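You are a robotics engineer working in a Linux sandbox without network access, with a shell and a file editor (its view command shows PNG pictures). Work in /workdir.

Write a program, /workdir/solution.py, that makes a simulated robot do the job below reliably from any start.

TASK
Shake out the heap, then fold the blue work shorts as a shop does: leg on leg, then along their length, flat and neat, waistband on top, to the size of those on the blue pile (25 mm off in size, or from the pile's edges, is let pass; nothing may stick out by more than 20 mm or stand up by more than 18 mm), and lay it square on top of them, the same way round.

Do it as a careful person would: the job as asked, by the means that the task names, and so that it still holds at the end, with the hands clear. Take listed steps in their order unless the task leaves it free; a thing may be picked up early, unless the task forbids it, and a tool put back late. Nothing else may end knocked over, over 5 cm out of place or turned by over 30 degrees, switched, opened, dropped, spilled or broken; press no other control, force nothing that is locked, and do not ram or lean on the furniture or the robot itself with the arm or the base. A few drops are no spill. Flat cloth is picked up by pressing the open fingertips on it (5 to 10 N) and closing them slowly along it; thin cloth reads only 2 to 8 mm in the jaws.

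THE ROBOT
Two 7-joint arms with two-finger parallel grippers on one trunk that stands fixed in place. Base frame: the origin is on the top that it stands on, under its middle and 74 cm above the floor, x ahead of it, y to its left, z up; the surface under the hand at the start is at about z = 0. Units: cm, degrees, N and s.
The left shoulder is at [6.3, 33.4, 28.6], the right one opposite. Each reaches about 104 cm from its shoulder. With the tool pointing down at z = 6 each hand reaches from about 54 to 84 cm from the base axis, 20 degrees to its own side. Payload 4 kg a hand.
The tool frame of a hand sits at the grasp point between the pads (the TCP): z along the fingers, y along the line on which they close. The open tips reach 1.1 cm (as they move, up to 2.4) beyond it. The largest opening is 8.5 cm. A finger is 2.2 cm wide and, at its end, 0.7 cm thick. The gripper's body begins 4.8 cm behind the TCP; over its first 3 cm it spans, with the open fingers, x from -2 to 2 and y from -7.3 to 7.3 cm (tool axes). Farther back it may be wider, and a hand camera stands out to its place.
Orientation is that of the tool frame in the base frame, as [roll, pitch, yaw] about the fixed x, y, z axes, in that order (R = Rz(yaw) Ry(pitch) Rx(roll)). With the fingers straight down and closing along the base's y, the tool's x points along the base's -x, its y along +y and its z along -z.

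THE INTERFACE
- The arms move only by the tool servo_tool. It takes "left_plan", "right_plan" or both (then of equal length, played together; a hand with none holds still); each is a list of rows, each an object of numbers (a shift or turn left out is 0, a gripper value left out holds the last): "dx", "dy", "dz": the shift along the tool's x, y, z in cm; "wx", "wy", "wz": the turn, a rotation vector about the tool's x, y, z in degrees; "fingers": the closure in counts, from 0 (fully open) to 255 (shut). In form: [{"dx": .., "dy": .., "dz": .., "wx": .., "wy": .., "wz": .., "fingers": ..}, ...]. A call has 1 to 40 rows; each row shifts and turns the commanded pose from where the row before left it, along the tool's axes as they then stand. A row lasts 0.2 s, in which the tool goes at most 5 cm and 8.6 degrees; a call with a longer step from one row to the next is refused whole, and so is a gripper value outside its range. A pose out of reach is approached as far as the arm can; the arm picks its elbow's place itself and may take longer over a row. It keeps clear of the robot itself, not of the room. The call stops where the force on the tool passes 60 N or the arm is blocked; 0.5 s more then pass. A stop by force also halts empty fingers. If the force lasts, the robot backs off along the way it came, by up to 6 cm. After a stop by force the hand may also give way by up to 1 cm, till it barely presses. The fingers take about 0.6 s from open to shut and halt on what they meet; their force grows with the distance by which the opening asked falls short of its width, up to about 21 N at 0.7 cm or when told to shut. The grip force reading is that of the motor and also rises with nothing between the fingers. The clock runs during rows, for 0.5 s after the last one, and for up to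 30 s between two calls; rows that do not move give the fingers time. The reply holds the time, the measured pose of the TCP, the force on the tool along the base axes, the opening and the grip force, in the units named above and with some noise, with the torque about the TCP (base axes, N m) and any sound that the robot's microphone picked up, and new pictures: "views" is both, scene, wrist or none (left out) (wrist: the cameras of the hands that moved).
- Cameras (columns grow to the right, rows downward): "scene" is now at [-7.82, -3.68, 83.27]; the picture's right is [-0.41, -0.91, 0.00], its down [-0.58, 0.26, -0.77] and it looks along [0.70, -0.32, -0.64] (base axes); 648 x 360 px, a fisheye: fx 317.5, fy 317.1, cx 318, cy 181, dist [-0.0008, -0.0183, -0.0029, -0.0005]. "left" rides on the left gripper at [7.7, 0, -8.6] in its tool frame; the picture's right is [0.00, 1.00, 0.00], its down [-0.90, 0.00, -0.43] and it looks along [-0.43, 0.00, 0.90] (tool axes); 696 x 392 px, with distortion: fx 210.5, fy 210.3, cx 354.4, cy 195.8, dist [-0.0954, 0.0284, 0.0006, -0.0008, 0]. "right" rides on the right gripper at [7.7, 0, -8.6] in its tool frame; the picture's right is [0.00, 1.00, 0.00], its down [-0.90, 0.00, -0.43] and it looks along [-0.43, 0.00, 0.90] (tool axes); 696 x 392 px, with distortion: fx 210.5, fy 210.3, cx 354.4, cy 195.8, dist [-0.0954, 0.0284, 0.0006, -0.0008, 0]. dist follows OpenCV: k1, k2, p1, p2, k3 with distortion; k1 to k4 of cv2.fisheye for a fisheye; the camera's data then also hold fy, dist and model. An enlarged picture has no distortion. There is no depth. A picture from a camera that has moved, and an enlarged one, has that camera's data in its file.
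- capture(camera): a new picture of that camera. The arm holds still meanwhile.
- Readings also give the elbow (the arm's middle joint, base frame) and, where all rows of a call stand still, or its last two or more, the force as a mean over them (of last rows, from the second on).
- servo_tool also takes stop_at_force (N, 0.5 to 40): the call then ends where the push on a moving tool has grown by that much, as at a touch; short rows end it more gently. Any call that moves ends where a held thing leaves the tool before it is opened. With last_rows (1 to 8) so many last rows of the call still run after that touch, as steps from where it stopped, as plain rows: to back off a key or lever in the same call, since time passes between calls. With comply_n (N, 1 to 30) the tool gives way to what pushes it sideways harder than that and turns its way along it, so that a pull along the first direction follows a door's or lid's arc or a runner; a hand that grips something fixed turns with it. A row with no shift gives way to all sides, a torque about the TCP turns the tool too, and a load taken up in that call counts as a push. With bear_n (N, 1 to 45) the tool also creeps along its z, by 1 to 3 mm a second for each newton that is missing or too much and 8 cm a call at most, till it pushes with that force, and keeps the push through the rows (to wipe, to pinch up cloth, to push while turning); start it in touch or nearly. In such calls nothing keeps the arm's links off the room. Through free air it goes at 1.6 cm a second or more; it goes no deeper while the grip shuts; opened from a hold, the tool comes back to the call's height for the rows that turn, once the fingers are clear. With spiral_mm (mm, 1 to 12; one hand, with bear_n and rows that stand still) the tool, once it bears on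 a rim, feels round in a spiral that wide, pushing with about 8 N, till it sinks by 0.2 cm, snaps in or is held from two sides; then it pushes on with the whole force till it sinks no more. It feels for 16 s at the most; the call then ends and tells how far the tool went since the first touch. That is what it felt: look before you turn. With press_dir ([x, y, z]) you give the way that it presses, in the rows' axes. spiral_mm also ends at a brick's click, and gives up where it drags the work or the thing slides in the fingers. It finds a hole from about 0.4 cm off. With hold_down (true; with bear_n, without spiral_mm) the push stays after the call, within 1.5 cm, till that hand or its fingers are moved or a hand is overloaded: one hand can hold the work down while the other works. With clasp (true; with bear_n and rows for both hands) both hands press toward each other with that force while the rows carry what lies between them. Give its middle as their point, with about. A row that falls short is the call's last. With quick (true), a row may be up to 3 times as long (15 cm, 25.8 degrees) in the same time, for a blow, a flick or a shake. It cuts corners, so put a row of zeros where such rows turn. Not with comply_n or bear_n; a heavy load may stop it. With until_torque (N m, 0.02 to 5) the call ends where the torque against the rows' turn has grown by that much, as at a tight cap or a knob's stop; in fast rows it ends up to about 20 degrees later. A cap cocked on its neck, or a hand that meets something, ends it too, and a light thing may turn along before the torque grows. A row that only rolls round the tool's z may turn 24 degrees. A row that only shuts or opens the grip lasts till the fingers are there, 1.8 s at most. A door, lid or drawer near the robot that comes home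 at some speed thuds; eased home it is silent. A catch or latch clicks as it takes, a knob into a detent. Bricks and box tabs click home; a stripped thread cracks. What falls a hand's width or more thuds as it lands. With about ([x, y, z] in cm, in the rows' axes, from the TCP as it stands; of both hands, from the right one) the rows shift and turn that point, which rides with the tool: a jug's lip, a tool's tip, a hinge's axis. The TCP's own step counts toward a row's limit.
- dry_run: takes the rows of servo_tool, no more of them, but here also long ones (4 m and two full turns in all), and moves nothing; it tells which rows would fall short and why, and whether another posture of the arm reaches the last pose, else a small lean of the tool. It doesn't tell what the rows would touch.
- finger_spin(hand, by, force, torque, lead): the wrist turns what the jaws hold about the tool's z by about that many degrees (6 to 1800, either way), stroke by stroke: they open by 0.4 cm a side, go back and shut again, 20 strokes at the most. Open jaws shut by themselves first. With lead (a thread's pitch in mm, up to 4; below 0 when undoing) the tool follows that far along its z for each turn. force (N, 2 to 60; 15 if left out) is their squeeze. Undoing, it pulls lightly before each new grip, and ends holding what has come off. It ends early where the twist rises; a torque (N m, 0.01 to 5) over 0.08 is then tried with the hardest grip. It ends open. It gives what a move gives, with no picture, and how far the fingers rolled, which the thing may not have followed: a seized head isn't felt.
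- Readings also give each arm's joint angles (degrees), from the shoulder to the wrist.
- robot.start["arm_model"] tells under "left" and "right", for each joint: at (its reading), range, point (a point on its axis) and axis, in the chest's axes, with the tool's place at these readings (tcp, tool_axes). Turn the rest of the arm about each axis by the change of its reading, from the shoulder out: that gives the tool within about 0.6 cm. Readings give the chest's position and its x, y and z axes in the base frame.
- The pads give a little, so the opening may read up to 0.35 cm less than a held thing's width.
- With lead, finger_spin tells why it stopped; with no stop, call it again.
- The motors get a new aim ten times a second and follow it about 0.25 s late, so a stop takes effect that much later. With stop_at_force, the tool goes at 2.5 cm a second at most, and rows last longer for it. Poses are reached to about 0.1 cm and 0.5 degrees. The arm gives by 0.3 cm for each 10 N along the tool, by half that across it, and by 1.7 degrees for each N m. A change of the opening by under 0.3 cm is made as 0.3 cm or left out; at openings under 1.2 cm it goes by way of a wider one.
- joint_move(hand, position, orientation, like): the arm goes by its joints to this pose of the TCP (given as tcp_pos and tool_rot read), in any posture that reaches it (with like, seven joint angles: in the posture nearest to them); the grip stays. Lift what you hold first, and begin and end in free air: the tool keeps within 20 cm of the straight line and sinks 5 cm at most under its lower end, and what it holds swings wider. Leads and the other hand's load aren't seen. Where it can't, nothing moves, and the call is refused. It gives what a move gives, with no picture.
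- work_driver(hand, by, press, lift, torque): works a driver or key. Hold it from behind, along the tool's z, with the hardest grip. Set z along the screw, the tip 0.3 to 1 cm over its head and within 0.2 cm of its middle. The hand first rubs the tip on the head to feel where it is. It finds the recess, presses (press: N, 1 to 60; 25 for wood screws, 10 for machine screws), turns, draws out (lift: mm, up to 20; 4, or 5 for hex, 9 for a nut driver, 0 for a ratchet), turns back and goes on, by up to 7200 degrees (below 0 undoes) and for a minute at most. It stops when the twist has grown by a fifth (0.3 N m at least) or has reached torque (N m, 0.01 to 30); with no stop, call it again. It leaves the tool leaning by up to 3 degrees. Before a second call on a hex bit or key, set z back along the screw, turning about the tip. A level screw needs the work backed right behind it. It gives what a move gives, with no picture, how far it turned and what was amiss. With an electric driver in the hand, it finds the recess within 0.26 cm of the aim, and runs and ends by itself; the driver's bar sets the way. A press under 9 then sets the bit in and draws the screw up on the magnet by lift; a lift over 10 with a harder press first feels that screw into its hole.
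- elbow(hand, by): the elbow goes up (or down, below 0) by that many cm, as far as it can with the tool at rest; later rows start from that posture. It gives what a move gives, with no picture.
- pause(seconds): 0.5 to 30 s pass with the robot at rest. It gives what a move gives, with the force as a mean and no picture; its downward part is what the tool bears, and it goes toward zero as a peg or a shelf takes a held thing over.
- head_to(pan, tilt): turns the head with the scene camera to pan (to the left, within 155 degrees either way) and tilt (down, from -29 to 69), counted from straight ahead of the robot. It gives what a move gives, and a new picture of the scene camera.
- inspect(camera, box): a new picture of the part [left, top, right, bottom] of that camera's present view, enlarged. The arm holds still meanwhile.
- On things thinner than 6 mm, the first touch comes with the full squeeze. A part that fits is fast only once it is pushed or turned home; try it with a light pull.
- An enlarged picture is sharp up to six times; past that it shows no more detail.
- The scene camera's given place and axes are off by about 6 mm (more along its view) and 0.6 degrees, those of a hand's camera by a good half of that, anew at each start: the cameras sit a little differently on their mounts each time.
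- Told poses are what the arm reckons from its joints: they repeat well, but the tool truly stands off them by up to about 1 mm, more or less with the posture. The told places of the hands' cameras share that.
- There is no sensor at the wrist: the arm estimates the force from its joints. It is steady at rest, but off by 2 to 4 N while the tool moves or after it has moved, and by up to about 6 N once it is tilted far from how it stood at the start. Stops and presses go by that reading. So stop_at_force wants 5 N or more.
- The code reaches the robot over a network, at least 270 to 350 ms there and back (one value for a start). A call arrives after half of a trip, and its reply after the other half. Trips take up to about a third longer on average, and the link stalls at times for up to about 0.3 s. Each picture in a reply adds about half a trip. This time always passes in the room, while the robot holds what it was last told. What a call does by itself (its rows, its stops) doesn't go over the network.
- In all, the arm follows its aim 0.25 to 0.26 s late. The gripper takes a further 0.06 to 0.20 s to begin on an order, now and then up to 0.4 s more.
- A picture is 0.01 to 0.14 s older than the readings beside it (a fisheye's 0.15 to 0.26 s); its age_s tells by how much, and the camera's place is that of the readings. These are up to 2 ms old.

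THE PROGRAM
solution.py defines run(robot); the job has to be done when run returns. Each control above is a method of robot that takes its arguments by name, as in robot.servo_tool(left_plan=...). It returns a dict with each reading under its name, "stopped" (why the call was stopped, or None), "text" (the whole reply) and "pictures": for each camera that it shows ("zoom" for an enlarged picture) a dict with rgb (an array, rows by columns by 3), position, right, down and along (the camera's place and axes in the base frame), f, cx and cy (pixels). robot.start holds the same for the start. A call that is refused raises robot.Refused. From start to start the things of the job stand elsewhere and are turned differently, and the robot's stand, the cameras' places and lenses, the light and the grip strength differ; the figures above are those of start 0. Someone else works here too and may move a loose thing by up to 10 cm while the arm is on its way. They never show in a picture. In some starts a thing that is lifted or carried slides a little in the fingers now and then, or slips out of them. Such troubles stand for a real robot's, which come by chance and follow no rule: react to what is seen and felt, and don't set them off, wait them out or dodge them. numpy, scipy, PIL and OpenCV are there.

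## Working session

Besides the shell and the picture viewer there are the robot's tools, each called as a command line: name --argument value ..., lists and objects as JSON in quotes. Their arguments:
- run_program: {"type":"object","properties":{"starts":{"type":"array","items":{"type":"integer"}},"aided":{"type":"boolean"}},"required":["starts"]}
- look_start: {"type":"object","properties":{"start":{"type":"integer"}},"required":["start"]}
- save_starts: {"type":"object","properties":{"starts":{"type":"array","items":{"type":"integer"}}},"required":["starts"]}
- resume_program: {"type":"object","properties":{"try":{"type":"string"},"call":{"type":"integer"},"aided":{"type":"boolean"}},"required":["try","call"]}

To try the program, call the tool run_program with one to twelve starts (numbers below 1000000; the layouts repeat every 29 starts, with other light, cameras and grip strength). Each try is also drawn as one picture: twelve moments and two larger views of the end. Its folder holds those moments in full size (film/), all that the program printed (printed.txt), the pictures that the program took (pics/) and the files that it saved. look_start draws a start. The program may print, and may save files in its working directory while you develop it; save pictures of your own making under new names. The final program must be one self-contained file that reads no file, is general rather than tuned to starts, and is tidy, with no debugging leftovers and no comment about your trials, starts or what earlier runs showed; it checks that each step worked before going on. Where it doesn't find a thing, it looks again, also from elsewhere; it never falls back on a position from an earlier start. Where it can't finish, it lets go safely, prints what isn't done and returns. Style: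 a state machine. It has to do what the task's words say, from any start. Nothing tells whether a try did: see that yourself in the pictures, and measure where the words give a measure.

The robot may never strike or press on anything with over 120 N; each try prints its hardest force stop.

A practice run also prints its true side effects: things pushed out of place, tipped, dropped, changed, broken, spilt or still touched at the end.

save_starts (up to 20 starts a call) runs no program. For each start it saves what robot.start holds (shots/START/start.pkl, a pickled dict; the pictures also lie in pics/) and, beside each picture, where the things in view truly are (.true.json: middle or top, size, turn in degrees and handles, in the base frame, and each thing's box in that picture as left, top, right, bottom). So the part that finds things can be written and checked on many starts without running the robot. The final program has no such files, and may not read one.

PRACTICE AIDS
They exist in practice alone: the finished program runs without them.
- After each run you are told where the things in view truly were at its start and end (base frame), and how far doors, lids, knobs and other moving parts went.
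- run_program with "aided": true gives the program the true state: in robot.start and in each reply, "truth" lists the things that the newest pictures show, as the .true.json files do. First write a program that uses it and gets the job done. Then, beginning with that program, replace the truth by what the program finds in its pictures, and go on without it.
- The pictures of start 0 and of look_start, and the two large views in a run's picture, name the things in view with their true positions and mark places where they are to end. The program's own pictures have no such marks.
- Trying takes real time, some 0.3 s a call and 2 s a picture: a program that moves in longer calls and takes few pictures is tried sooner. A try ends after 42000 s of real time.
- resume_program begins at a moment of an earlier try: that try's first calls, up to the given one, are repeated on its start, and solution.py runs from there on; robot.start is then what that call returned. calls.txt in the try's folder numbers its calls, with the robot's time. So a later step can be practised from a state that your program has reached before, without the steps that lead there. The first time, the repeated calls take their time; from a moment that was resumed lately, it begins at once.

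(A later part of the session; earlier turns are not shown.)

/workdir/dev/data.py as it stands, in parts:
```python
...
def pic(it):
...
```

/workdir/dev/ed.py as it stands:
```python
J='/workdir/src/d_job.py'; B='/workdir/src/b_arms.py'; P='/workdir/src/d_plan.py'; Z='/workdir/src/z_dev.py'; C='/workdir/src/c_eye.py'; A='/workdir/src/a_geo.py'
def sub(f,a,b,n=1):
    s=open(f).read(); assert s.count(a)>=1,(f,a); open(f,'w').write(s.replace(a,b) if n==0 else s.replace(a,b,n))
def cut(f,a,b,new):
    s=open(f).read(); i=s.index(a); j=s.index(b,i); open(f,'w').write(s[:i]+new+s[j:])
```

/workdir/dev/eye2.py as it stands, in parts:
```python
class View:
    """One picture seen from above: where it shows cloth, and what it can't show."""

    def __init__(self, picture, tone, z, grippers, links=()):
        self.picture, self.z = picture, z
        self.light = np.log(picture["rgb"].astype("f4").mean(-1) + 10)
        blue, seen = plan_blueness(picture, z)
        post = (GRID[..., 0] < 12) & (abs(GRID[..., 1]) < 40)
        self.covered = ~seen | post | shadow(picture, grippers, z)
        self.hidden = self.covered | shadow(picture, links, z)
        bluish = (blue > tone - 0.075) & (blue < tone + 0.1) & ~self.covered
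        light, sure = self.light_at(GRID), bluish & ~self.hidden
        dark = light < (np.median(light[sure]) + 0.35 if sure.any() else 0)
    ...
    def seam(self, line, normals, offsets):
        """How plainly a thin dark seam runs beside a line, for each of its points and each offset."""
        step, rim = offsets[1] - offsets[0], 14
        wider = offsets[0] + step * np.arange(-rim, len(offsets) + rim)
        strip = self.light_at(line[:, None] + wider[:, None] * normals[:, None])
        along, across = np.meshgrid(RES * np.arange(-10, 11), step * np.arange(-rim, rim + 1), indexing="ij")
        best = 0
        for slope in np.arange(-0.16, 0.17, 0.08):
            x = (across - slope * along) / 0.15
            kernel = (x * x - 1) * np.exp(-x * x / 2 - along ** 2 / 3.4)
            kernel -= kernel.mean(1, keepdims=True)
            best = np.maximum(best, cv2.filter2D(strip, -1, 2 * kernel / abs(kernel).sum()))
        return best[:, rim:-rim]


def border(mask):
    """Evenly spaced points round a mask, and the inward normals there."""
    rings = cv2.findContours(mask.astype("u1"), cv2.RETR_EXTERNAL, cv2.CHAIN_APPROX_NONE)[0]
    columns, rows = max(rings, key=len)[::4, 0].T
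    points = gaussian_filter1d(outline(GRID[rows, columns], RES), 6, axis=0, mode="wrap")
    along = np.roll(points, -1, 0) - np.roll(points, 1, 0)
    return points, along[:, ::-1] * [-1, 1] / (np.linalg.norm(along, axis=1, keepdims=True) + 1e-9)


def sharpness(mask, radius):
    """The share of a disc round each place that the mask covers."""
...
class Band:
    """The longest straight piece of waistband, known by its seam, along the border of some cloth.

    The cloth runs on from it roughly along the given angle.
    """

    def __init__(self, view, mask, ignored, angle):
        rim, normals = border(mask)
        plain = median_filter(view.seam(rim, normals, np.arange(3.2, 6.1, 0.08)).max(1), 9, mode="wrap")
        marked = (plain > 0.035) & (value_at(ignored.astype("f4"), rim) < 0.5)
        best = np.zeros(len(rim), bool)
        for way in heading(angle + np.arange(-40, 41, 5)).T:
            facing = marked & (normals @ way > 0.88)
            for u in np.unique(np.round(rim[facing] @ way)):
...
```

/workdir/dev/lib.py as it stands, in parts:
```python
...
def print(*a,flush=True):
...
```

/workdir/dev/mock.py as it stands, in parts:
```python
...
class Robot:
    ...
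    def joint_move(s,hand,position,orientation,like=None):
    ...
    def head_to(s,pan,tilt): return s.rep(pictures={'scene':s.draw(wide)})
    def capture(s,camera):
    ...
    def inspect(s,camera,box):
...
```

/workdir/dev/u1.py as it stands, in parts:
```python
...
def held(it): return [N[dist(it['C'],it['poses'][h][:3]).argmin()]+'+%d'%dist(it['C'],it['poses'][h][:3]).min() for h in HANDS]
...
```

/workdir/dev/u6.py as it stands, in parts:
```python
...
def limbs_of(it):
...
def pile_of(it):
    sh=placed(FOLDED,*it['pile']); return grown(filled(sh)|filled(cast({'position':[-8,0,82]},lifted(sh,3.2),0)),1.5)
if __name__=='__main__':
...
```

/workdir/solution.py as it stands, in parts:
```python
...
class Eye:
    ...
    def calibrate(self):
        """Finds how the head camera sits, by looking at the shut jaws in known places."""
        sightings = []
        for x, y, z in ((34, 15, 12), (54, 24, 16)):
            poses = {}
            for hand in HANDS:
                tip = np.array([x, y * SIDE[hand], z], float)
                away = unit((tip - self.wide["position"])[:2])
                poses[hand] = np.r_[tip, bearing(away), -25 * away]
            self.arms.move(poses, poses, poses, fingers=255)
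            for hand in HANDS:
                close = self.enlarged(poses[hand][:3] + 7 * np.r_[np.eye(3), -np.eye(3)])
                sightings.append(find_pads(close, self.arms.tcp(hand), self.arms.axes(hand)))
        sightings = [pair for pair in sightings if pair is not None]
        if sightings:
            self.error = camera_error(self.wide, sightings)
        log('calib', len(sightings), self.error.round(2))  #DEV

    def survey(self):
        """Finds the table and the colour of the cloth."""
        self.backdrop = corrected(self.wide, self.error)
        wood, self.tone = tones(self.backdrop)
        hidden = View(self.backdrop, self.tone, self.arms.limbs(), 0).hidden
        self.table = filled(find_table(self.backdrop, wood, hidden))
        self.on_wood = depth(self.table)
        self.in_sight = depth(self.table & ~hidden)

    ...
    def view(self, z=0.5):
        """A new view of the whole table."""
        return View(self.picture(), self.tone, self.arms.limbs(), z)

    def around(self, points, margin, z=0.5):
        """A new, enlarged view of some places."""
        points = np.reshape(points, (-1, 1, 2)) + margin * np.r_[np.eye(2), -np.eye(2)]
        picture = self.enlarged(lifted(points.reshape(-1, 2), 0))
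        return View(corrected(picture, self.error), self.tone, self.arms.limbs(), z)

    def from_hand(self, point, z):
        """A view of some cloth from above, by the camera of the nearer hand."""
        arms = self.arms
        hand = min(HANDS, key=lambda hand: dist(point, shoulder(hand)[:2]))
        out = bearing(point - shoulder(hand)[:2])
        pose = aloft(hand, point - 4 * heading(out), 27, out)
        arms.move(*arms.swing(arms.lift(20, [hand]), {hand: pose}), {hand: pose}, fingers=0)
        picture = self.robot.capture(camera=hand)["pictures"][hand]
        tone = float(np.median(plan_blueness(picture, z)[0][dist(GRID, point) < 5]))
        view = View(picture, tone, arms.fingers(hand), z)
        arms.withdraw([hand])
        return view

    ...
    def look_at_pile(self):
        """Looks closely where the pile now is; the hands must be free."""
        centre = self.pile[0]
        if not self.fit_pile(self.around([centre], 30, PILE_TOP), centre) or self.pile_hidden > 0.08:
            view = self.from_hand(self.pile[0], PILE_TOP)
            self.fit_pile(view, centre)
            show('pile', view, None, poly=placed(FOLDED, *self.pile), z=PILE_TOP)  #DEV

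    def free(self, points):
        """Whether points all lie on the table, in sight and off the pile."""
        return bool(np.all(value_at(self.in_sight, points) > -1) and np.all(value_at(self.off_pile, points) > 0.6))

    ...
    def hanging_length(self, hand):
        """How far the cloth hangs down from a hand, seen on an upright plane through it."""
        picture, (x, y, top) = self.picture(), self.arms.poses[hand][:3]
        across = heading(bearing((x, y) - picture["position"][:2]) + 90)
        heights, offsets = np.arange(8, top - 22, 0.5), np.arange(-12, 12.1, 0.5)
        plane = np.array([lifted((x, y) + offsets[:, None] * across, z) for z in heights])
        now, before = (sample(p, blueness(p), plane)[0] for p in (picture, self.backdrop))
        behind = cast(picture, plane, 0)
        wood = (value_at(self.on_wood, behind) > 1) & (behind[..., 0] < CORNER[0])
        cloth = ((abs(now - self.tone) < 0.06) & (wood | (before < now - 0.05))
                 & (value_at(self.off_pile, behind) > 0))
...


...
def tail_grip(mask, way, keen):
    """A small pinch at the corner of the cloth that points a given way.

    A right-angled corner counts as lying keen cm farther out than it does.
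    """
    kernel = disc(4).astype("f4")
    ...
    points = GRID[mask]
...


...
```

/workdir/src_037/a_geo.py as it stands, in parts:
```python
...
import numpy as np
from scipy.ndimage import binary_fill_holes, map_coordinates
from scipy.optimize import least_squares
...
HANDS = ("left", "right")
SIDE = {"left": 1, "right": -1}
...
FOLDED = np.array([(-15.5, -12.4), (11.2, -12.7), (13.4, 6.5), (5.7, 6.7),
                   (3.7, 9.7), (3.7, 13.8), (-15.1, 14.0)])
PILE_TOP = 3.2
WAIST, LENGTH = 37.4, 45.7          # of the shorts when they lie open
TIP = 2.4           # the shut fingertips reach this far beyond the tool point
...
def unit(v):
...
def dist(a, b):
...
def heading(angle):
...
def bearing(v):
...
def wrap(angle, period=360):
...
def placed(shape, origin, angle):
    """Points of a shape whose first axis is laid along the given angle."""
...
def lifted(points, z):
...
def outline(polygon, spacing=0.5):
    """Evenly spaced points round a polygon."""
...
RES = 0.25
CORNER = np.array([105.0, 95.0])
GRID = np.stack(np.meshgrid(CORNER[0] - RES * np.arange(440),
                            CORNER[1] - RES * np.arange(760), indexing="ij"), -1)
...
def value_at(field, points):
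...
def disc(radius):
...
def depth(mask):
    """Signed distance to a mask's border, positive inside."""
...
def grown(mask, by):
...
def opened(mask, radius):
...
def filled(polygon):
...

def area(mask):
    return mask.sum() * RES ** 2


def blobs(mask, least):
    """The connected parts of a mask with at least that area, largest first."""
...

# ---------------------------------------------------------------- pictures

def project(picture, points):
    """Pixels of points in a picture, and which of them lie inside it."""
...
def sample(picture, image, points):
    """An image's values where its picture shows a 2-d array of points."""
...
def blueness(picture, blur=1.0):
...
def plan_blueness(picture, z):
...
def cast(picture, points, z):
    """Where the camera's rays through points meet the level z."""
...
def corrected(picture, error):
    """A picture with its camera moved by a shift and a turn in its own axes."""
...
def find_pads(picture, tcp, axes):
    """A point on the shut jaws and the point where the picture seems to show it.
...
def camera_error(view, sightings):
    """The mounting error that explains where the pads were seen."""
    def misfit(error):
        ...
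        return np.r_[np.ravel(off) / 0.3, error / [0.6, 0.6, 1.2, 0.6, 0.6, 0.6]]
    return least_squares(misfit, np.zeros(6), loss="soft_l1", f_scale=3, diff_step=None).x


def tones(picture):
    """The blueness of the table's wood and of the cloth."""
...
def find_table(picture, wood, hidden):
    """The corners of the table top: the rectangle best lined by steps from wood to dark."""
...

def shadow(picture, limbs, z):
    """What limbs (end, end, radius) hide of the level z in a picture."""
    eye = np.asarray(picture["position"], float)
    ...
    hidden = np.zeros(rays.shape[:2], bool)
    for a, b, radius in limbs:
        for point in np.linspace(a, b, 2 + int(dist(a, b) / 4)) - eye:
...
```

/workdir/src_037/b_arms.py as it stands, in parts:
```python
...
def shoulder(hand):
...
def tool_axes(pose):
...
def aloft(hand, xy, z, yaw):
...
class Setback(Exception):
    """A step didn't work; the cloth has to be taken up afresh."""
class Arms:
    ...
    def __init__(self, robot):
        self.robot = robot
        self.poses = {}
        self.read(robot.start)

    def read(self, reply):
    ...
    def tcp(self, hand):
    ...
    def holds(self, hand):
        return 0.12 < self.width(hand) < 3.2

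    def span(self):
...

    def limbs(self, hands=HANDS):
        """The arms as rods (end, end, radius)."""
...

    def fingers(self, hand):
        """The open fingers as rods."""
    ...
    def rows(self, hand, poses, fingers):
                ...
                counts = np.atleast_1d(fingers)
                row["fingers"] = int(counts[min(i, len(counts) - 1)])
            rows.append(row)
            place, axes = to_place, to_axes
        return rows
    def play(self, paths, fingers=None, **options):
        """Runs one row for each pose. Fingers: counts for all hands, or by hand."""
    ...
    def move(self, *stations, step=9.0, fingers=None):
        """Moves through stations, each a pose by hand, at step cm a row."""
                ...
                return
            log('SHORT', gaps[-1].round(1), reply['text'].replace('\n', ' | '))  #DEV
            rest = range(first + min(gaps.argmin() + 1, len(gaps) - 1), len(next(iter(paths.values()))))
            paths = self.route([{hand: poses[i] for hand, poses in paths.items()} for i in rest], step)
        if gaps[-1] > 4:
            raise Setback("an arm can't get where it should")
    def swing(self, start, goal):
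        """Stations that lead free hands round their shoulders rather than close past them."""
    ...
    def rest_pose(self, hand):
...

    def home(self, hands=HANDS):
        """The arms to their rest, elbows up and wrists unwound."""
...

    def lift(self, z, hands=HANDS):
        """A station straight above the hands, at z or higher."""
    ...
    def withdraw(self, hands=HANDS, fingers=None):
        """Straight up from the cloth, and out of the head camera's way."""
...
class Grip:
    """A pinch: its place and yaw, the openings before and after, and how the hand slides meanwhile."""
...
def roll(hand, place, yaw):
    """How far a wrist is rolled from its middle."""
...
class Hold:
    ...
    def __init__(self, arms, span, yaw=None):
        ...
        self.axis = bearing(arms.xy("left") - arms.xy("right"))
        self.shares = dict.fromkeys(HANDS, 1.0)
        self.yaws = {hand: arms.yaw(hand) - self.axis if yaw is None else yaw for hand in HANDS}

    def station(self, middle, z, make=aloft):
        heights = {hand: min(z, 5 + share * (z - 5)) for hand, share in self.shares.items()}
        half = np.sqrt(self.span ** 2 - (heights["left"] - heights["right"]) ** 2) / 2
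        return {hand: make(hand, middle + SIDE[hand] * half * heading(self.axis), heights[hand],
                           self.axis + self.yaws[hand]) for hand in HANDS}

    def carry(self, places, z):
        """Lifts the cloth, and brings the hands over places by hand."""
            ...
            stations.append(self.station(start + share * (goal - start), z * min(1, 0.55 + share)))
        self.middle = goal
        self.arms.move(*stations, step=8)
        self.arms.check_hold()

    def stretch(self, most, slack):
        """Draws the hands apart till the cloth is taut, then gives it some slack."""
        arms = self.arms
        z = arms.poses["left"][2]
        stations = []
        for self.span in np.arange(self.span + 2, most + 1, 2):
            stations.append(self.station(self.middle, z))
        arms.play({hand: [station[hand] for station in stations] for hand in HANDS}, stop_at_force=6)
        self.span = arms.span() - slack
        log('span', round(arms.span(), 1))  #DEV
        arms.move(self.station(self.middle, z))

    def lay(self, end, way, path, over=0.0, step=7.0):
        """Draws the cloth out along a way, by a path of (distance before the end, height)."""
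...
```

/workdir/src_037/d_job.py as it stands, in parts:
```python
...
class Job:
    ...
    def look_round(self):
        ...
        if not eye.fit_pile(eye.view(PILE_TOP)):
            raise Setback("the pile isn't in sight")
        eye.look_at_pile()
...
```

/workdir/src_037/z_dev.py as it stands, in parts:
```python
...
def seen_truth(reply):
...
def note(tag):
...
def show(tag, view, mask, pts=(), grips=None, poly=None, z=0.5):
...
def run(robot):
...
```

View /workdir/dev/m.png

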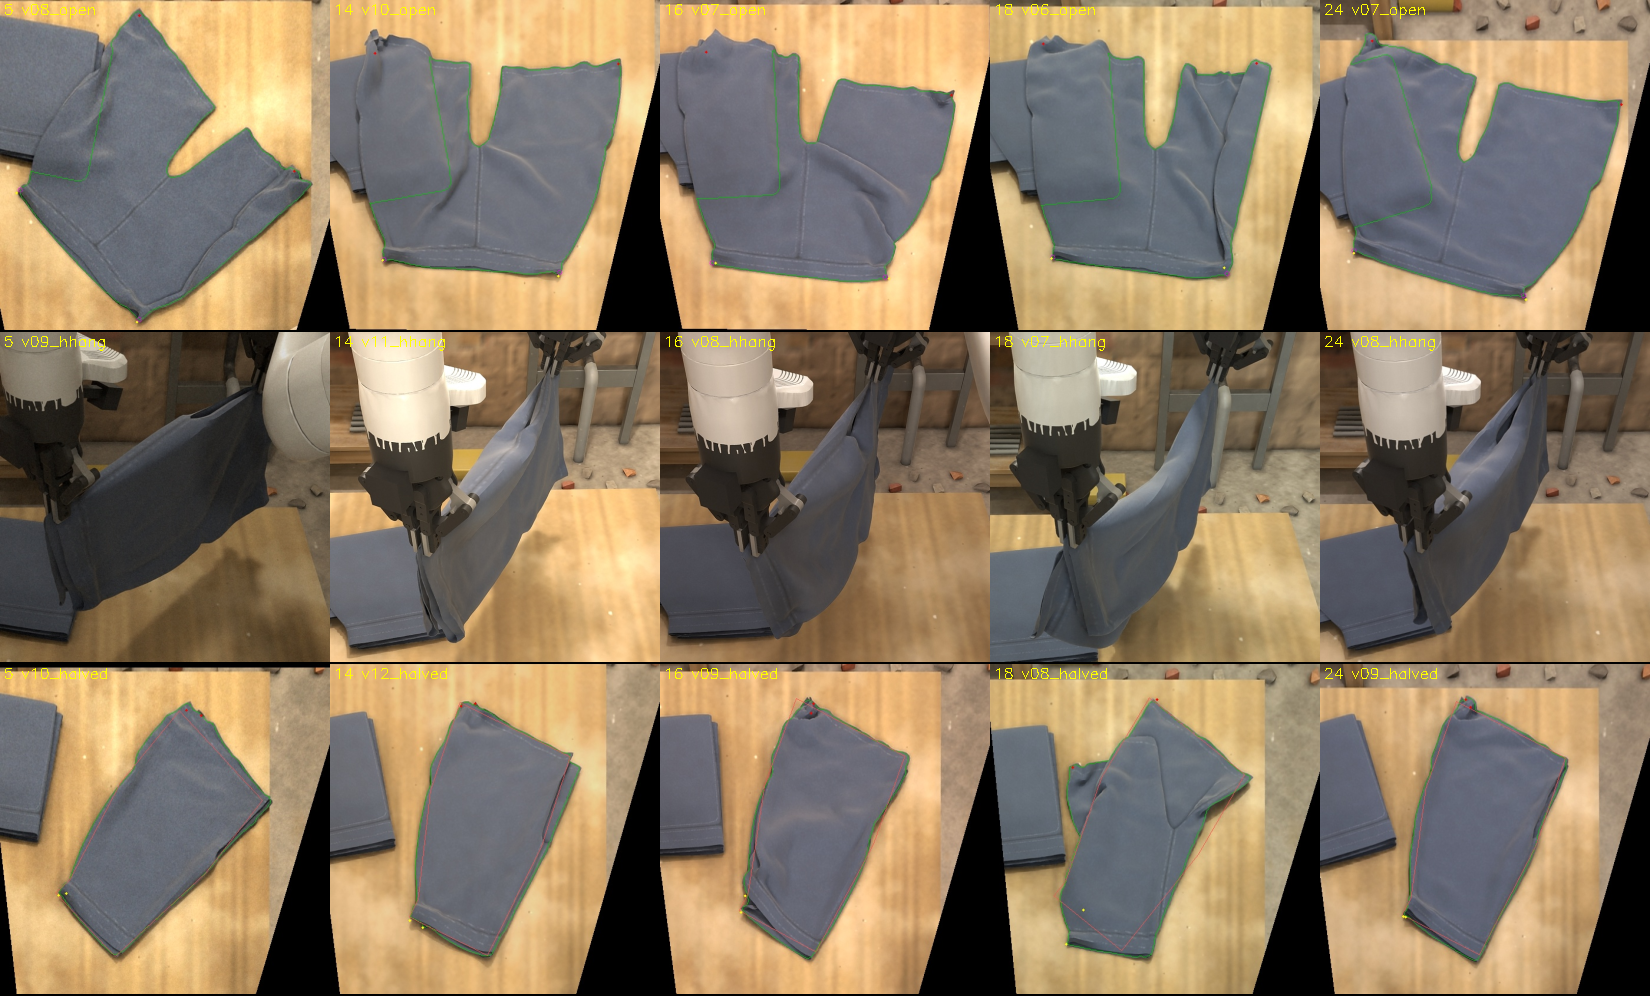

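```bash
cd /workdir && cat > /tmp/e1.py <<'EOF'
exec(open('/workdir/dev/ed.py').read())
sub(A,"from scipy.ndimage import binary_fill_holes, map_coordinates","from scipy.ndimage import binary_fill_holes, gaussian_filter1d, map_coordinates, median_filter")
sub(A,'''def area(mask):''','''def border(mask):
    """Evenly spaced points round a mask, and the inward normals there."""
    rings = cv2.findContours(mask.astype("u1"), cv2.RETR_EXTERNAL, cv2.CHAIN_APPROX_NONE)[0]
    columns, rows = max(rings, key=len)[::4, 0].T
    points = gaussian_filter1d(outline(GRID[rows, columns], RES), 6, axis=0, mode="wrap")
    along = np.roll(points, -1, 0) - np.roll(points, 1, 0)
    return points, along[:, ::-1] * [-1, 1] / (np.linalg.norm(along, axis=1, keepdims=True) + 1e-9)


def area(mask):''')
sub(A,", f_scale=3, diff_step=None)",", f_scale=3)")
sub(A,'''def shadow(picture, limbs, z):
    """What limbs (end, end, radius) hide''','''def shadow(picture, rods, z):
    """What rods (end, end, radius) hide''')
sub(A,"for a, b, radius in limbs:","for a, b, radius in rods:")

# ---- arms
sub(B,'''        self.poses = {}
        self.read(robot.start)''','''        self.poses = {}
        self.shut = dict.fromkeys(HANDS, False)
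        self.read(robot.start)''')
sub(B,"        return 0.12 < self.width(hand) < 3.2","        return self.shut[hand] and self.width(hand) > 0.12")
cut(B,"    def limbs(self","    def fingers(self",'''    def links(self):
        """The arms' white links as rods (end, end, radius)."""
        rods = []
        for hand in HANDS:
            top, elbow = shoulder(hand), np.array(self.reply[hand + "_elbow"], float)
            wrist, flange = self.tcp(hand) - np.outer((31, 18), self.axes(hand)[:, 2])
            rods += [(top * [1, 1, 0], top, 6), (top, elbow, 7), (elbow, wrist, 6), (wrist, flange, 5.5)]
        return rods

    def grippers(self):
        """The dark grippers, with their cameras, as rods."""
        rods = []
        for hand in HANDS:
            tcp, (front, _, along) = self.tcp(hand), self.axes(hand).T
            palm = tcp - 9 * along
            rods += [(tcp - 18 * along, palm, 5.5), (palm, palm + 7 * front, 4), (palm, tcp, 3)]
        return rods

''')
sub(B,'''                row["fingers"] = int(counts[min(i, len(counts) - 1)])
''','''                row["fingers"] = int(counts[min(i, len(counts) - 1)])
                self.shut[hand] = row["fingers"] == 255
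''')
sub(B,'''            log('SHORT', gaps[-1].round(1), reply['text'].replace('\\n', ' | '))  #DEV
''','''            log('SHORT', gaps[-1].round(1), reply['text'].replace('\\n', ' | '))  #DEV
            self.raise_elbows()
''')
cut(B,"    def home(self","    def lift(self",'''    def unwind(self, hand, pose):
        """Goes to a pose by the joints, into the usual posture: elbow up and wrist unwound."""
        axes, out = tool_axes(pose), bearing(pose[:3] - shoulder(hand))
        self.read(self.robot.joint_move(
            hand=hand, position=(pose[:3] - TIP * axes[:, 2]).tolist(),
            orientation=Rotation.from_matrix(axes).as_euler("xyz", degrees=True).tolist(),
            like=[-SIDE[hand] * out, 18, 0, 90, 0, 72, SIDE[hand] * out]))

    def home(self, hands=HANDS):
        for hand in hands:
            self.unwind(hand, self.rest_pose(hand))

    def twisted(self, hand):
        """Whether the arm has wound itself far from its usual posture."""
        joints = self.reply[hand + "_joint angles"]
        out = bearing(self.poses[hand][:3] - shoulder(hand))
        return abs(joints[0] + SIDE[hand] * out) > 70 or abs(joints[4]) > 80

    def raise_elbows(self):
        """Brings up an elbow that has drifted sideways; the hands stay where they are."""
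        for hand in HANDS:
            if abs(self.reply[hand + "_joint angles"][2]) > 40:
                note('elbow ' + hand)  #DEV
                self.read(self.robot.elbow(hand=hand, by=20))
                note('  -> ' + self.reply['text'].split('\\n')[-1][:80])  #DEV

''')
cut(B,"    def stretch(self","    def lay(self",'''    def stretch(self, most, slack):
        """Draws the hands apart till the cloth is taut, then gives it some slack."""
        arms, stations = self.arms, []
        for self.span in np.linspace(self.span, most, 2 + int((most - self.span) / 2))[1:]:
            stations.append(self.station(self.middle, self.height))
        arms.play({hand: [station[hand] for station in stations] for hand in HANDS}, stop_at_force=6)
        self.span = arms.span() - slack
        log('span', round(arms.span(), 1))  #DEV
        arms.move(self.station(self.middle, self.height))

''')
sub(B,"        self.middle = goal\n","        self.middle, self.height = goal, z\n")
cut(B,"    def station(self","    def carry(self",'''    def station(self, middle, z, make=aloft):
        half = self.span / 2 * heading(self.axis)
        return {hand: make(hand, middle + SIDE[hand] * half, z, self.axis + self.yaws[hand]) for hand in HANDS}

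''')
sub(B,"        self.shares = dict.fromkeys(HANDS, 1.0)\n","        self.height = arms.poses[\"left\"][2]\n")
EOF
python3 /tmp/e1.py
cat > src/c_eye.py <<'EOF'


# ---------------------------------------------------------------- seeing

class View:
    """One picture seen from above: where it shows cloth, and what it can't show.

    Dark rods cover what lies behind them; behind white ones, only what is dark counts as cloth.
    """

    def __init__(self, picture, tone, z, dark_rods, white_rods=()):
        self.picture, self.z = picture, z
        self.light = np.log(picture["rgb"].astype("f4").mean(-1) + 10)
        blue, seen = plan_blueness(picture, z)
        post = (GRID[..., 0] < 12) & (abs(GRID[..., 1]) < 40)
        self.covered = ~seen | post | shadow(picture, dark_rods, z)
        self.hidden = self.covered | shadow(picture, white_rods, z)
        bluish = (blue > tone - 0.075) & (blue < tone + 0.1) & ~self.covered
        light, sure = self.light_at(GRID), bluish & ~self.hidden
        dark = light < (np.median(light[sure]) + 0.35 if sure.any() else 0)
        bluish = opened(sure | bluish & dark, 0.5)
        self.cloth = grown(opened(bluish & (blue > tone - 0.04), 0.5), 1.0) & bluish

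    def light_at(self, points):
        return sample(self.picture, self.light, lifted(points, self.z))[0]

    def cloth_at(self, points):
        return value_at(self.cloth.astype("f4"), points) > 0.5

    def seam(self, line, normals, offsets):
        """How plainly a thin dark seam runs beside a line, for each of its points and each offset."""
        step, rim = offsets[1] - offsets[0], 14
        wider = offsets[0] + step * np.arange(-rim, len(offsets) + rim)
        strip = self.light_at(line[:, None] + wider[:, None] * normals[:, None])
        along, across = np.meshgrid(RES * np.arange(-10, 11), step * np.arange(-rim, rim + 1), indexing="ij")
        best = 0
        for slope in np.arange(-0.16, 0.17, 0.08):
            x = (across - slope * along) / 0.15
            kernel = (x * x - 1) * np.exp(-x * x / 2 - along ** 2 / 3.4)
            kernel -= kernel.mean(1, keepdims=True)
            best = np.maximum(best, cv2.filter2D(strip, -1, 2 * kernel / abs(kernel).sum()))
        return best[:, rim:-rim]


class Eye:
    """The cameras, and what they have found of the table and the pile."""

    TILT = 52

    def __init__(self, robot, arms):
        self.robot, self.arms = robot, arms
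        self.error = np.zeros(6)
        self.pile = None

    def aim(self, pan):
        self.wide = self.arms.read(self.robot.head_to(pan=pan, tilt=self.TILT))["pictures"]["scene"]

    def enlarged(self, camera, wide, points):
        """A new picture of the part of a camera's wide one that holds the points."""
        pixels, _ = project(wide, np.asarray(points, float))
        size = wide["rgb"].shape[1::-1]
        box = np.r_[np.clip(pixels.min(0), 0, np.subtract(size, 20)), np.clip(pixels.max(0), 20, size)]
        reply = self.robot.inspect(camera=camera, box=[int(edge) for edge in box])
        seen_truth(reply)  #DEV
        return reply["pictures"]["zoom"]

    def calibrate(self):
        """Finds how the head camera sits, by looking at the shut jaws in known places."""
        sightings = []
        for x, y, z in ((34, 15, 12), (54, 24, 16)):
            poses = {}
            for hand in HANDS:
                tip = np.array([x, y * SIDE[hand], z], float)
                away = unit((tip - self.wide["position"])[:2])
                poses[hand] = np.r_[tip, bearing(away), -25 * away]
            self.arms.move(poses, poses, poses, fingers=255)
            for hand in HANDS:
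                close = self.enlarged("scene", self.wide, poses[hand][:3] + 7 * np.r_[np.eye(3), -np.eye(3)])
                sightings.append(find_pads(close, self.arms.tcp(hand), self.arms.axes(hand)))
        sightings = [pair for pair in sightings if pair is not None]
        if sightings:
            self.error = camera_error(self.wide, sightings)
        log('calib', len(sightings), self.error.round(2))  #DEV

    def survey(self):
        """Finds the table and the colour of the cloth."""
        self.backdrop = corrected(self.wide, self.error)
        wood, self.tone = tones(self.backdrop)
        hidden = self.head_view(self.wide, 0).hidden
        self.table = filled(find_table(self.backdrop, wood, hidden))
        self.on_wood = depth(self.table)
        self.in_sight = depth(self.table & ~hidden)

    def head_view(self, picture, z):
        return View(corrected(picture, self.error), self.tone, z, self.arms.grippers(), self.arms.links())

    def view(self, z=0.5):
        """A new view of the whole table."""
        reply = self.robot.capture(camera="scene")
        seen_truth(reply)  #DEV
        return self.head_view(reply["pictures"]["scene"], z)

    def around(self, points, margin, z=0.5):
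        """A new, enlarged view of some places."""
        points = np.reshape(points, (-1, 1, 2)) + margin * np.r_[np.eye(2), -np.eye(2)]
        return self.head_view(self.enlarged("scene", self.wide, lifted(points.reshape(-1, 2), 0)), z)

    def from_hand(self, point, z):
        """A view of some cloth from above, by the camera of the nearer hand."""
        arms = self.arms
        hand = min(HANDS, key=lambda hand: dist(point, shoulder(hand)[:2]))
        out = bearing(point - shoulder(hand)[:2])
        pose = aloft(hand, point - 6 * heading(out), 32, out)
        arms.move(*arms.swing(arms.lift(20, [hand]), {hand: pose}), {hand: pose}, fingers=0)
        wide = self.robot.capture(camera=hand)["pictures"][hand]
        picture = self.enlarged(hand, wide, lifted(point + 25 * heading(np.arange(0, 360, 30)).T, z))
        tone = float(np.median(plan_blueness(picture, z)[0][dist(GRID, point) < 5]))
        view = View(picture, tone, z, arms.fingers(hand))
        arms.withdraw([hand])
        return view

    def search(self, find, z):
        """What find(view) finds, if need be with the head turned aside; or None."""
        found = find(self.view(z))
        for pan in (-25, 25):
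            if found is None:
                self.aim(pan)
                found = find(self.view(z))
                self.aim(0)
        return found

    def pieces(self, mask, least):
        """The parts of a mask that lie on the table, largest first."""
        return [part for part in blobs(mask, least) if area(part & self.table) > 0.3 * area(part)]

    def pile_in(self, view):
        """The pile's centre and angle, if some piece of cloth in a view has its outline; or None."""
        parts = self.pieces(view.cloth & ~view.hidden, 250)
        if self.pile is not None:
            parts = [part for part in parts if dist(GRID[part].mean(0), self.pile[0]) < 16]
        misfit, centre, angle = find_pile(view.picture, parts, view.hidden)
        log('pile', round(misfit, 3), np.round(centre, 1), round(angle, 1))  #DEV
        return (centre, angle) if misfit < 0.16 else None

    def note_pile(self, pile):
        self.pile = pile
        shape = placed(FOLDED, *pile)
        self.pile_top = filled(shape)
        self.pile_mask = grown(self.pile_top | filled(cast(self.wide, lifted(shape, PILE_TOP), 0)), 1.5)
        self.off_pile = -depth(self.pile_mask)
        self.room = np.minimum(self.in_sight, self.off_pile)

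    def find_pile(self):
        """Looks for the pile with the head, and else with a hand over each piece of cloth."""
        pile = self.search(self.pile_in, PILE_TOP)
        if pile is None:
            for part in self.pieces(self.view(PILE_TOP).cloth, 250):
                pile = pile or self.pile_in(self.from_hand(GRID[part].mean(0), PILE_TOP))
        if pile is None:
            raise Setback("the pile isn't in sight")
        self.note_pile(pile)

    def look_at_pile(self):
        """Looks closely where the pile now is; the hands must be free."""
        view = self.around([self.pile[0]], 30, PILE_TOP)
        pile = self.pile_in(view)
        if pile is None or area(self.pile_top & view.hidden) > 0.08 * area(self.pile_top):
            view = self.from_hand((pile or self.pile)[0], PILE_TOP)
            pile = self.pile_in(view) or pile
            show('pile', view, None, poly=placed(FOLDED, *(pile or self.pile)), z=PILE_TOP)  #DEV
        if pile is not None:
            self.note_pile(pile)

    def pile_moved(self, view):
        """Whether a view shows the pile elsewhere than it was; its new place is then noted."""
        pile = self.pile_in(view)
        if pile is None or dist(pile[0], self.pile[0]) < 3 and abs(wrap(pile[1] - self.pile[1])) < 10:
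            return False
        self.note_pile(pile)
        return True

    def free(self, points):
        """Whether points all lie on the table, in sight and off the pile."""
        return bool(np.all(value_at(self.in_sight, points) > -1) and np.all(value_at(self.off_pile, points) > 0.6))

    def shorts_in(self, view):
        """The largest piece of cloth beside the pile in a view, or None."""
        beside = view.cloth & ~self.pile_mask
        parts = self.pieces(opened(beside, 0.75), 25)
        return binary_fill_holes(grown(parts[0], 1.0) & beside) if parts else None

    def shorts(self, view):
        """The shorts in a view, as far as they lie beside the pile."""
        mask = self.shorts_in(view)
        if mask is None:
            raise Setback("the shorts aren't where they were laid")
        return mask

    def shorts_uncut(self, view):
        """The shorts in a view, together with the pile if they touch it."""
        beside = self.shorts(view)
        return binary_fill_holes(max(blobs(opened(view.cloth, 0.75), 20), key=lambda part: area(part & beside)))

    def hanging_length(self, view, hand):
        """How far the cloth hangs down from a hand, seen on an upright plane through it."""
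        picture, (x, y, top) = view.picture, self.arms.poses[hand][:3]
        across = heading(bearing((x, y) - picture["position"][:2]) + 90)
        heights, offsets = np.arange(8, top - 22, 0.5), np.arange(-12, 12.1, 0.5)
        plane = np.array([lifted((x, y) + offsets[:, None] * across, z) for z in heights])
        now, before = (sample(p, blueness(p), plane)[0] for p in (picture, self.backdrop))
        behind = cast(picture, plane, 0)
        wood = (value_at(self.on_wood, behind) > 1) & (behind[..., 0] < CORNER[0])
        cloth = ((abs(now - self.tone) < 0.06) & (wood | (before < now - 0.05))
                 & (value_at(self.off_pile, behind) > 0))
        rows = np.flatnonzero(cv2.erode(cloth.astype("u1"), np.ones((3, 3))).any(1))
        return float(top - heights[rows[0]]) if len(rows) else 28.0


# ---------------------------------------------------------------- reading the shorts

class Spot:
    """A frame on the table in which the shorts lie, or are to lie."""

    def __init__(self, origin, angle, cost=0.0):
        self.origin, self.angle, self.cost = origin, float(angle), cost
        self.way = heading(angle)

    def at(self, u, v):
        return placed(np.stack(np.broadcast_arrays(u, v), -1), self.origin, self.angle)

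    def local(self, points):
        return local(points, self.origin, self.angle)


def front(points, along):
    """The middling least first coordinate of the points, over steps along the second axis."""
    return float(np.median([points[abs(points[:, 1] - v) < 0.3, 0].min(initial=99) for v in along]))


def tail_grip(mask, way, keen):
    """A small pinch at the corner of the cloth that points a given way.

    A right-angled corner counts as lying keen cm farther out than it does.
    """
    kernel = disc(4).astype("f4")
    cover = cv2.filter2D(mask.astype("f4"), -1, kernel / kernel.sum())
    points = GRID[mask]
    apex = points[(points @ way - 4 * keen * np.maximum(cover[mask], 0.2)).argmax()]
    inward = unit(points[dist(points, apex) < 6].mean(0) - apex)
    return Grip(apex + 2.4 * inward, bearing(inward), 6.0)


class Band:
    """The longest straight piece of waistband, known by its seam, along the border of some cloth.

    The cloth runs on from it roughly along the given angle. It is cornered if
    it ends in two true corners, and whole if these are the waist's width apart.
    """

    def __init__(self, view, mask, ignored, angle):
        rim, normals = border(mask)
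        plain = median_filter(view.seam(rim, normals, np.arange(3.2, 6.1, 0.08)).max(1), 9, mode="wrap")
        marked = (plain > 0.035) & (value_at((ignored | grown(view.covered, 2)).astype("f4"), rim) < 0.5)
        best = np.zeros(len(rim), bool)
        for way in heading(angle + np.arange(-40, 41, 5)).T:
            facing = marked & (normals @ way > 0.88)
            for u in np.unique(np.round(rim[facing] @ way)):
                best = max(best, facing & (abs(rim @ way - u) < 2), key=np.sum)
        self.length = float(dist(rim, np.roll(rim, 1, 0))[best].sum())
        self.corners, self.cornered, self.whole = {}, False, False
        log('band', round(self.length, 1))  #DEV
        if self.length < 8:
            return
        facing = np.degrees(np.arctan2(normals[:, 1], normals[:, 0]))
        turn = wrap(np.roll(facing, -10) - np.roll(facing, 10))
        way, points, turns = unit(normals[best].mean(0)), GRID[mask], []
        for hand in HANDS:
            out = SIDE[hand] * heading(bearing(way) + 90)
            end = (np.where(best, rim @ out, -np.inf).argmax() + np.arange(-24, 25)) % len(rim)
            sharpest = end[turn[end].argmax()]
            near = points[dist(points, rim[sharpest]).argsort()[:150]]
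            self.corners[hand] = near[(near @ (out - way)).argmax()]
            turns.append(turn[sharpest])
        left, right = self.corners.values()
        self.middle, self.width, self.angle = (left + right) / 2, dist(left, right), bearing(left - right) - 90
        if self.length > 20 and self.width < WAIST + 2.6:
            self.cornered = min(turns) > 48 and self.width > WAIST - 6.5
            self.whole = self.width > WAIST - (3.1 if self.cornered else 1.1)
        log('  width %.1f turns %s off %.0f cornered %s whole %s' % (self.width, np.round(turns), wrap(self.angle - angle), self.cornered, self.whole))  #DEV


def band_seam(view, spot):
    """How plain the seam across a halved waist is, and how far from the spot's origin its two ends run."""
    vs, us = np.arange(3, 15.1, RES), np.arange(1.5, 12, 0.08)
    plain = view.seam(spot.at(0, vs), np.tile(spot.way, (len(vs), 1)), us)
    plain = cv2.dilate(plain, np.ones((1, 5)))
    return max((np.median(plain[np.arange(len(vs)), np.linspace(a, b, len(vs)).round().astype(int)]), us[a], us[b])
               for a in range(0, len(us), 2) for b in range(max(a - 40, 0), min(a + 41, len(us)), 2))


def gap_at(view, spot, u, v):
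    """The middle and the width of the bare wood that lies near v across a spot at u."""
    vs = v + np.arange(-12, 12.1, RES)
    cloth = view.cloth_at(spot.at(u, vs))
    bare = vs[~cloth & (abs(vs - v) < 4)]
    if len(bare) < 2:
        return v, 0.0
    inside = bare[abs(bare - v).argmin()]
    right, left = vs[cloth & (vs < inside)].max(initial=vs[0]), vs[cloth & (vs > inside)].min(initial=vs[-1])
    return (right + left) / 2, left - right


def leg_ends(view, spot):
    """Where the gap between two open legs runs, and how far from the waist each ends beside it; or None."""
    v, width = gap_at(view, spot, 36, 0)
    if not 0 < width < 13 or abs(v) > 4 or gap_at(view, spot, 21, v)[1] > 0:
        return None
    us, ends = np.arange(36, 52, RES), []
    for side in (-1, 1):
        lanes = v + side * (width / 2 + np.arange(2.5, 5.6, 0.5))
        bare = ~view.cloth_at(spot.at(us[:, None], lanes))
        ends.append(float(np.median(us[np.r_[bare[:-1], [lanes == lanes]].argmax(0)])))
    return v, ends
EOF
cat > /tmp/t1.py <<'EOF'
exec(open('/workdir/dev/u1.py').read().split("if __name__=='__main__':\n  ims")[0])
exec(open('/workdir/src/b_arms.py').read())
def log(*a): pass
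exec(open('/workdir/src/c_eye.py').read())
exec('def limbs_of'+open('/workdir/dev/u6.py').read().split('def limbs_of')[1].split("if __name__")[0])
for k,it in enumerate(D):
    if it['tag'] not in ('pair','apex','open'): continue
    p=pic(it); v=View(p,it['tone'],0.5,limbs_of(it)); m=binary_fill_holes(blobs(opened(v.cloth,0.75),25)[0])
    ax=bearing(it['poses']['left'][:2]-it['poses']['right'][:2])-90 if it['tag']!='open' else bearing(it['C'][:2,:2].mean(0)-it['C'][2:,:2].mean(0))
    ig=pile_of(it)
    if it['tag']!='open': ig|=local(GRID,(it['poses']['left'][:2]+it['poses']['right'][:2])/2,ax)[...,0]>-10
    b=Band(v,m,ig,ax)
    if b.length<16: continue
    e=[dist(it['C'][2:,:2],b.corners[h]).min() for h in HANDS]
    s='%3d %-12s %-5s %-14s len %4.1f ang %3.0f w %.1f err %s %s %s'%(k,it['run'],it['tag'],' '.join(held(it)) if it['tag']!='open' else '',b.length,wrap(b.angle-ax),b.width,np.round(e,1),'corn' if b.cornered else '','WHOLE' if b.whole else '')
    if it['tag']=='open' and b.whole:
        sp=Spot(b.middle,b.angle); sp=Spot(sp.at(front(sp.local(GRID[m]),np.arange(-3,3.1,0.5)),0),b.angle); r=leg_ends(v,sp); s+=' ends %s'%(r,)
        if r: s+=' gap %s'%np.round(gap_at(v,sp,min(r[1])-3,r[0]),1)
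    print(s)
EOF
python3 /tmp/t1.py
```

```text
  3 032_start0   apex  H0+6 H1+2      len 23.8 ang  -6 w 34.8 err [0.1 0.4] corn WHOLE
  4 032_start0   apex  H0+6 H1+2      len 25.1 ang  -6 w 35.2 err [0.2 0.3] corn WHOLE
  5 032_start0   apex  H0+6 H1+2      len 23.7 ang  -6 w 34.8 err [0.3 0.3] corn WHOLE
  6 032_start0   apex  H0+6 H1+2      len 24.7 ang  -6 w 35.0 err [0.2 0.4] corn WHOLE
  7 032_start0   apex  H0+6 H1+2      len 26.2 ang  -6 w 35.0 err [0.2 0.4] corn WHOLE
 13 032_start11  apex  H0+4 H1+2      len 19.8 ang  13 w 37.5 err [2.4 0.4]  
 27 032_start15  apex  H1+1 W1+1      len 16.1 ang -17 w 18.9 err [10.3  9.7]  
 28 032_start15  pair  H1+1 H0+2      len 34.0 ang   5 w 36.1 err [0.6 0.6] corn WHOLE
 29 032_start15  open                 len 30.2 ang   2 w 33.1 err [0.5 0.3] corn 
 30 032_start15  open                 len 29.3 ang  -1 w 32.2 err [0.7 0.3] corn 
 35 032_start17  pair  H0+2 H1+2      len 31.7 ang  -3 w 35.4 err [0.7 0.3] corn WHOLE
 36 032_start17  open                 len 32.6 ang  -1 w 34.1 err [0.4 0.9] corn 
 44 032_start2   apex  H0+6 H1+3      len 20.9 ang  -9 w 22.6 err [14.3  0.9]  
 64 032_start3   pair  H0+1 H1+2      len 33.4 ang  -5 w 36.2 err [0.8 0.3] corn WHOLE
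 65 032_start3   open                 len 31.8 ang   3 w 33.6 err [1.4 0.8] corn 
 71 032_start4   pair  H0+3 H1+1      len 34.2 ang  -2 w 36.2 err [0.5 0.1] corn WHOLE
 72 032_start4   open                 len 31.9 ang  -0 w 34.4 err [0.4 0.7] corn WHOLE ends (np.float64(0.25), [40.0, 40.0]) gap [0.1 4.8]
 73 032_start4   open                 len 32.0 ang  -9 w 34.6 err [0.5 0.4] corn WHOLE ends None
 93 035_start10  pair  H1+2 H0+1      len 32.4 ang -10 w 35.6 err [0.7 0.1] corn WHOLE
106 035_start11  pair  H0+2 H1+1      len 33.8 ang -15 w 35.6 err [0.6 0.3] corn WHOLE
116 035_start15  pair  H1+3 H0+2      len 34.6 ang  -1 w 36.4 err [0.3 0.4] corn WHOLE
124 035_start16  pair  H0+3 H1+5      len 35.1 ang   1 w 37.0 err [0.6 0.7] corn WHOLE
170 035_start28  pair  H1+3 H0+3      len 35.0 ang   2 w 36.9 err [0.5 0.5] corn WHOLE
179 035_start3   apex  H0+4 H1+1      len 16.4 ang  19 w 18.9 err [ 0.7 16.9]  
181 035_start3   pair  H0+4 H1+1      len 33.1 ang  14 w 34.7 err [0.3 0.4] corn WHOLE
193 035_start5   pair  H1+7 H0+1      len 35.6 ang  -2 w 37.4 err [0.5 0.2] corn WHOLE
213 037_start0   apex  H0+2 H1+4      len 33.1 ang   1 w 36.9 err [0.6 0.6] corn WHOLE
214 037_start0   apex  H0+3 H1+4      len 32.4 ang   2 w 36.9 err [0.6 0.5] corn WHOLE
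216 037_start0   apex  H0+2 H1+4      len 30.7 ang   0 w 36.7 err [0.8 0.6] corn WHOLE
217 037_start0   apex  H0+3 H1+4      len 30.8 ang  -0 w 36.5 err [0.8 0.5] corn WHOLE
222 037_start1   apex  H1+2 H0+4      len 33.2 ang  10 w 35.6 err [1.3 0.5] corn WHOLE
225 037_start1   apex  H1+1 H0+2      len 30.5 ang  -9 w 31.8 err [1.7 5.5]  
229 037_start13  pair  H1+1 H0+3      len 32.3 ang   8 w 34.7 err [3.3 0.7]  
230 037_start13  open                 len 20.0 ang  -4 w 20.8 err [15.1  0.8]  
240 037_start14  pair  H1+0 H0+2      len 34.5 ang   3 w 35.9 err [1.1 0.4] corn WHOLE
241 037_start14  open                 len 27.6 ang   2 w 37.4 err [0.7 0.8] corn WHOLE ends (np.float64(0.625), [43.75, 43.75]) gap [0.5 6.8]
249 037_start16  pair  H0+2 H1+1      len 35.1 ang  -9 w 36.4 err [0.4 0.7] corn WHOLE
250 037_start16  open                 len 33.8 ang   3 w 36.6 err [0.7 1. ] corn WHOLE ends (np.float64(-0.125), [42.5, 46.5]) gap [-0.4  7.5]
257 037_start18  pair  H1+3 H0+3      len 34.7 ang  -9 w 36.0 err [0.3 1.3] corn WHOLE
258 037_start18  open                 len 30.9 ang  -2 w 36.9 err [0.4 1.3] corn WHOLE ends (np.float64(-1.0), [43.0, 44.75]) gap [-1.1  7.8]
266 037_start19  apex  H1+2 H0+1      len 28.0 ang -34 w 37.0 err [0.2 0.3]  WHOLE
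268 037_start19  apex  H1+8 H0+1      len 34.5 ang -12 w 36.2 err [0.6 0.8] corn WHOLE
283 037_start23  apex  W1+2 H1+17     len 16.9 ang -55 w 21.0 err [6.4 0.4]  
288 037_start24  pair  H0+3 H1+2      len 34.9 ang -11 w 36.0 err [0.8 0.6] corn WHOLE
289 037_start24  open                 len 30.9 ang   0 w 37.1 err [0.8 1.2]  WHOLE ends (np.float64(0.75), [44.0, 44.5]) gap [0.6 5.2]
303 037_start5   apex  H1+3 H0+1      len 28.7 ang  -7 w 30.3 err [2.9 5.7]  
305 037_start5   pair  H1+3 H0+2      len 33.9 ang  -5 w 35.5 err [0.5 0.3] corn WHOLE
306 037_start5   open                 len 31.3 ang  -7 w 37.5 err [1.  0.8] corn WHOLE ends (np.float64(0.0), [45.5, 44.25]) gap [0.  7.5]
```

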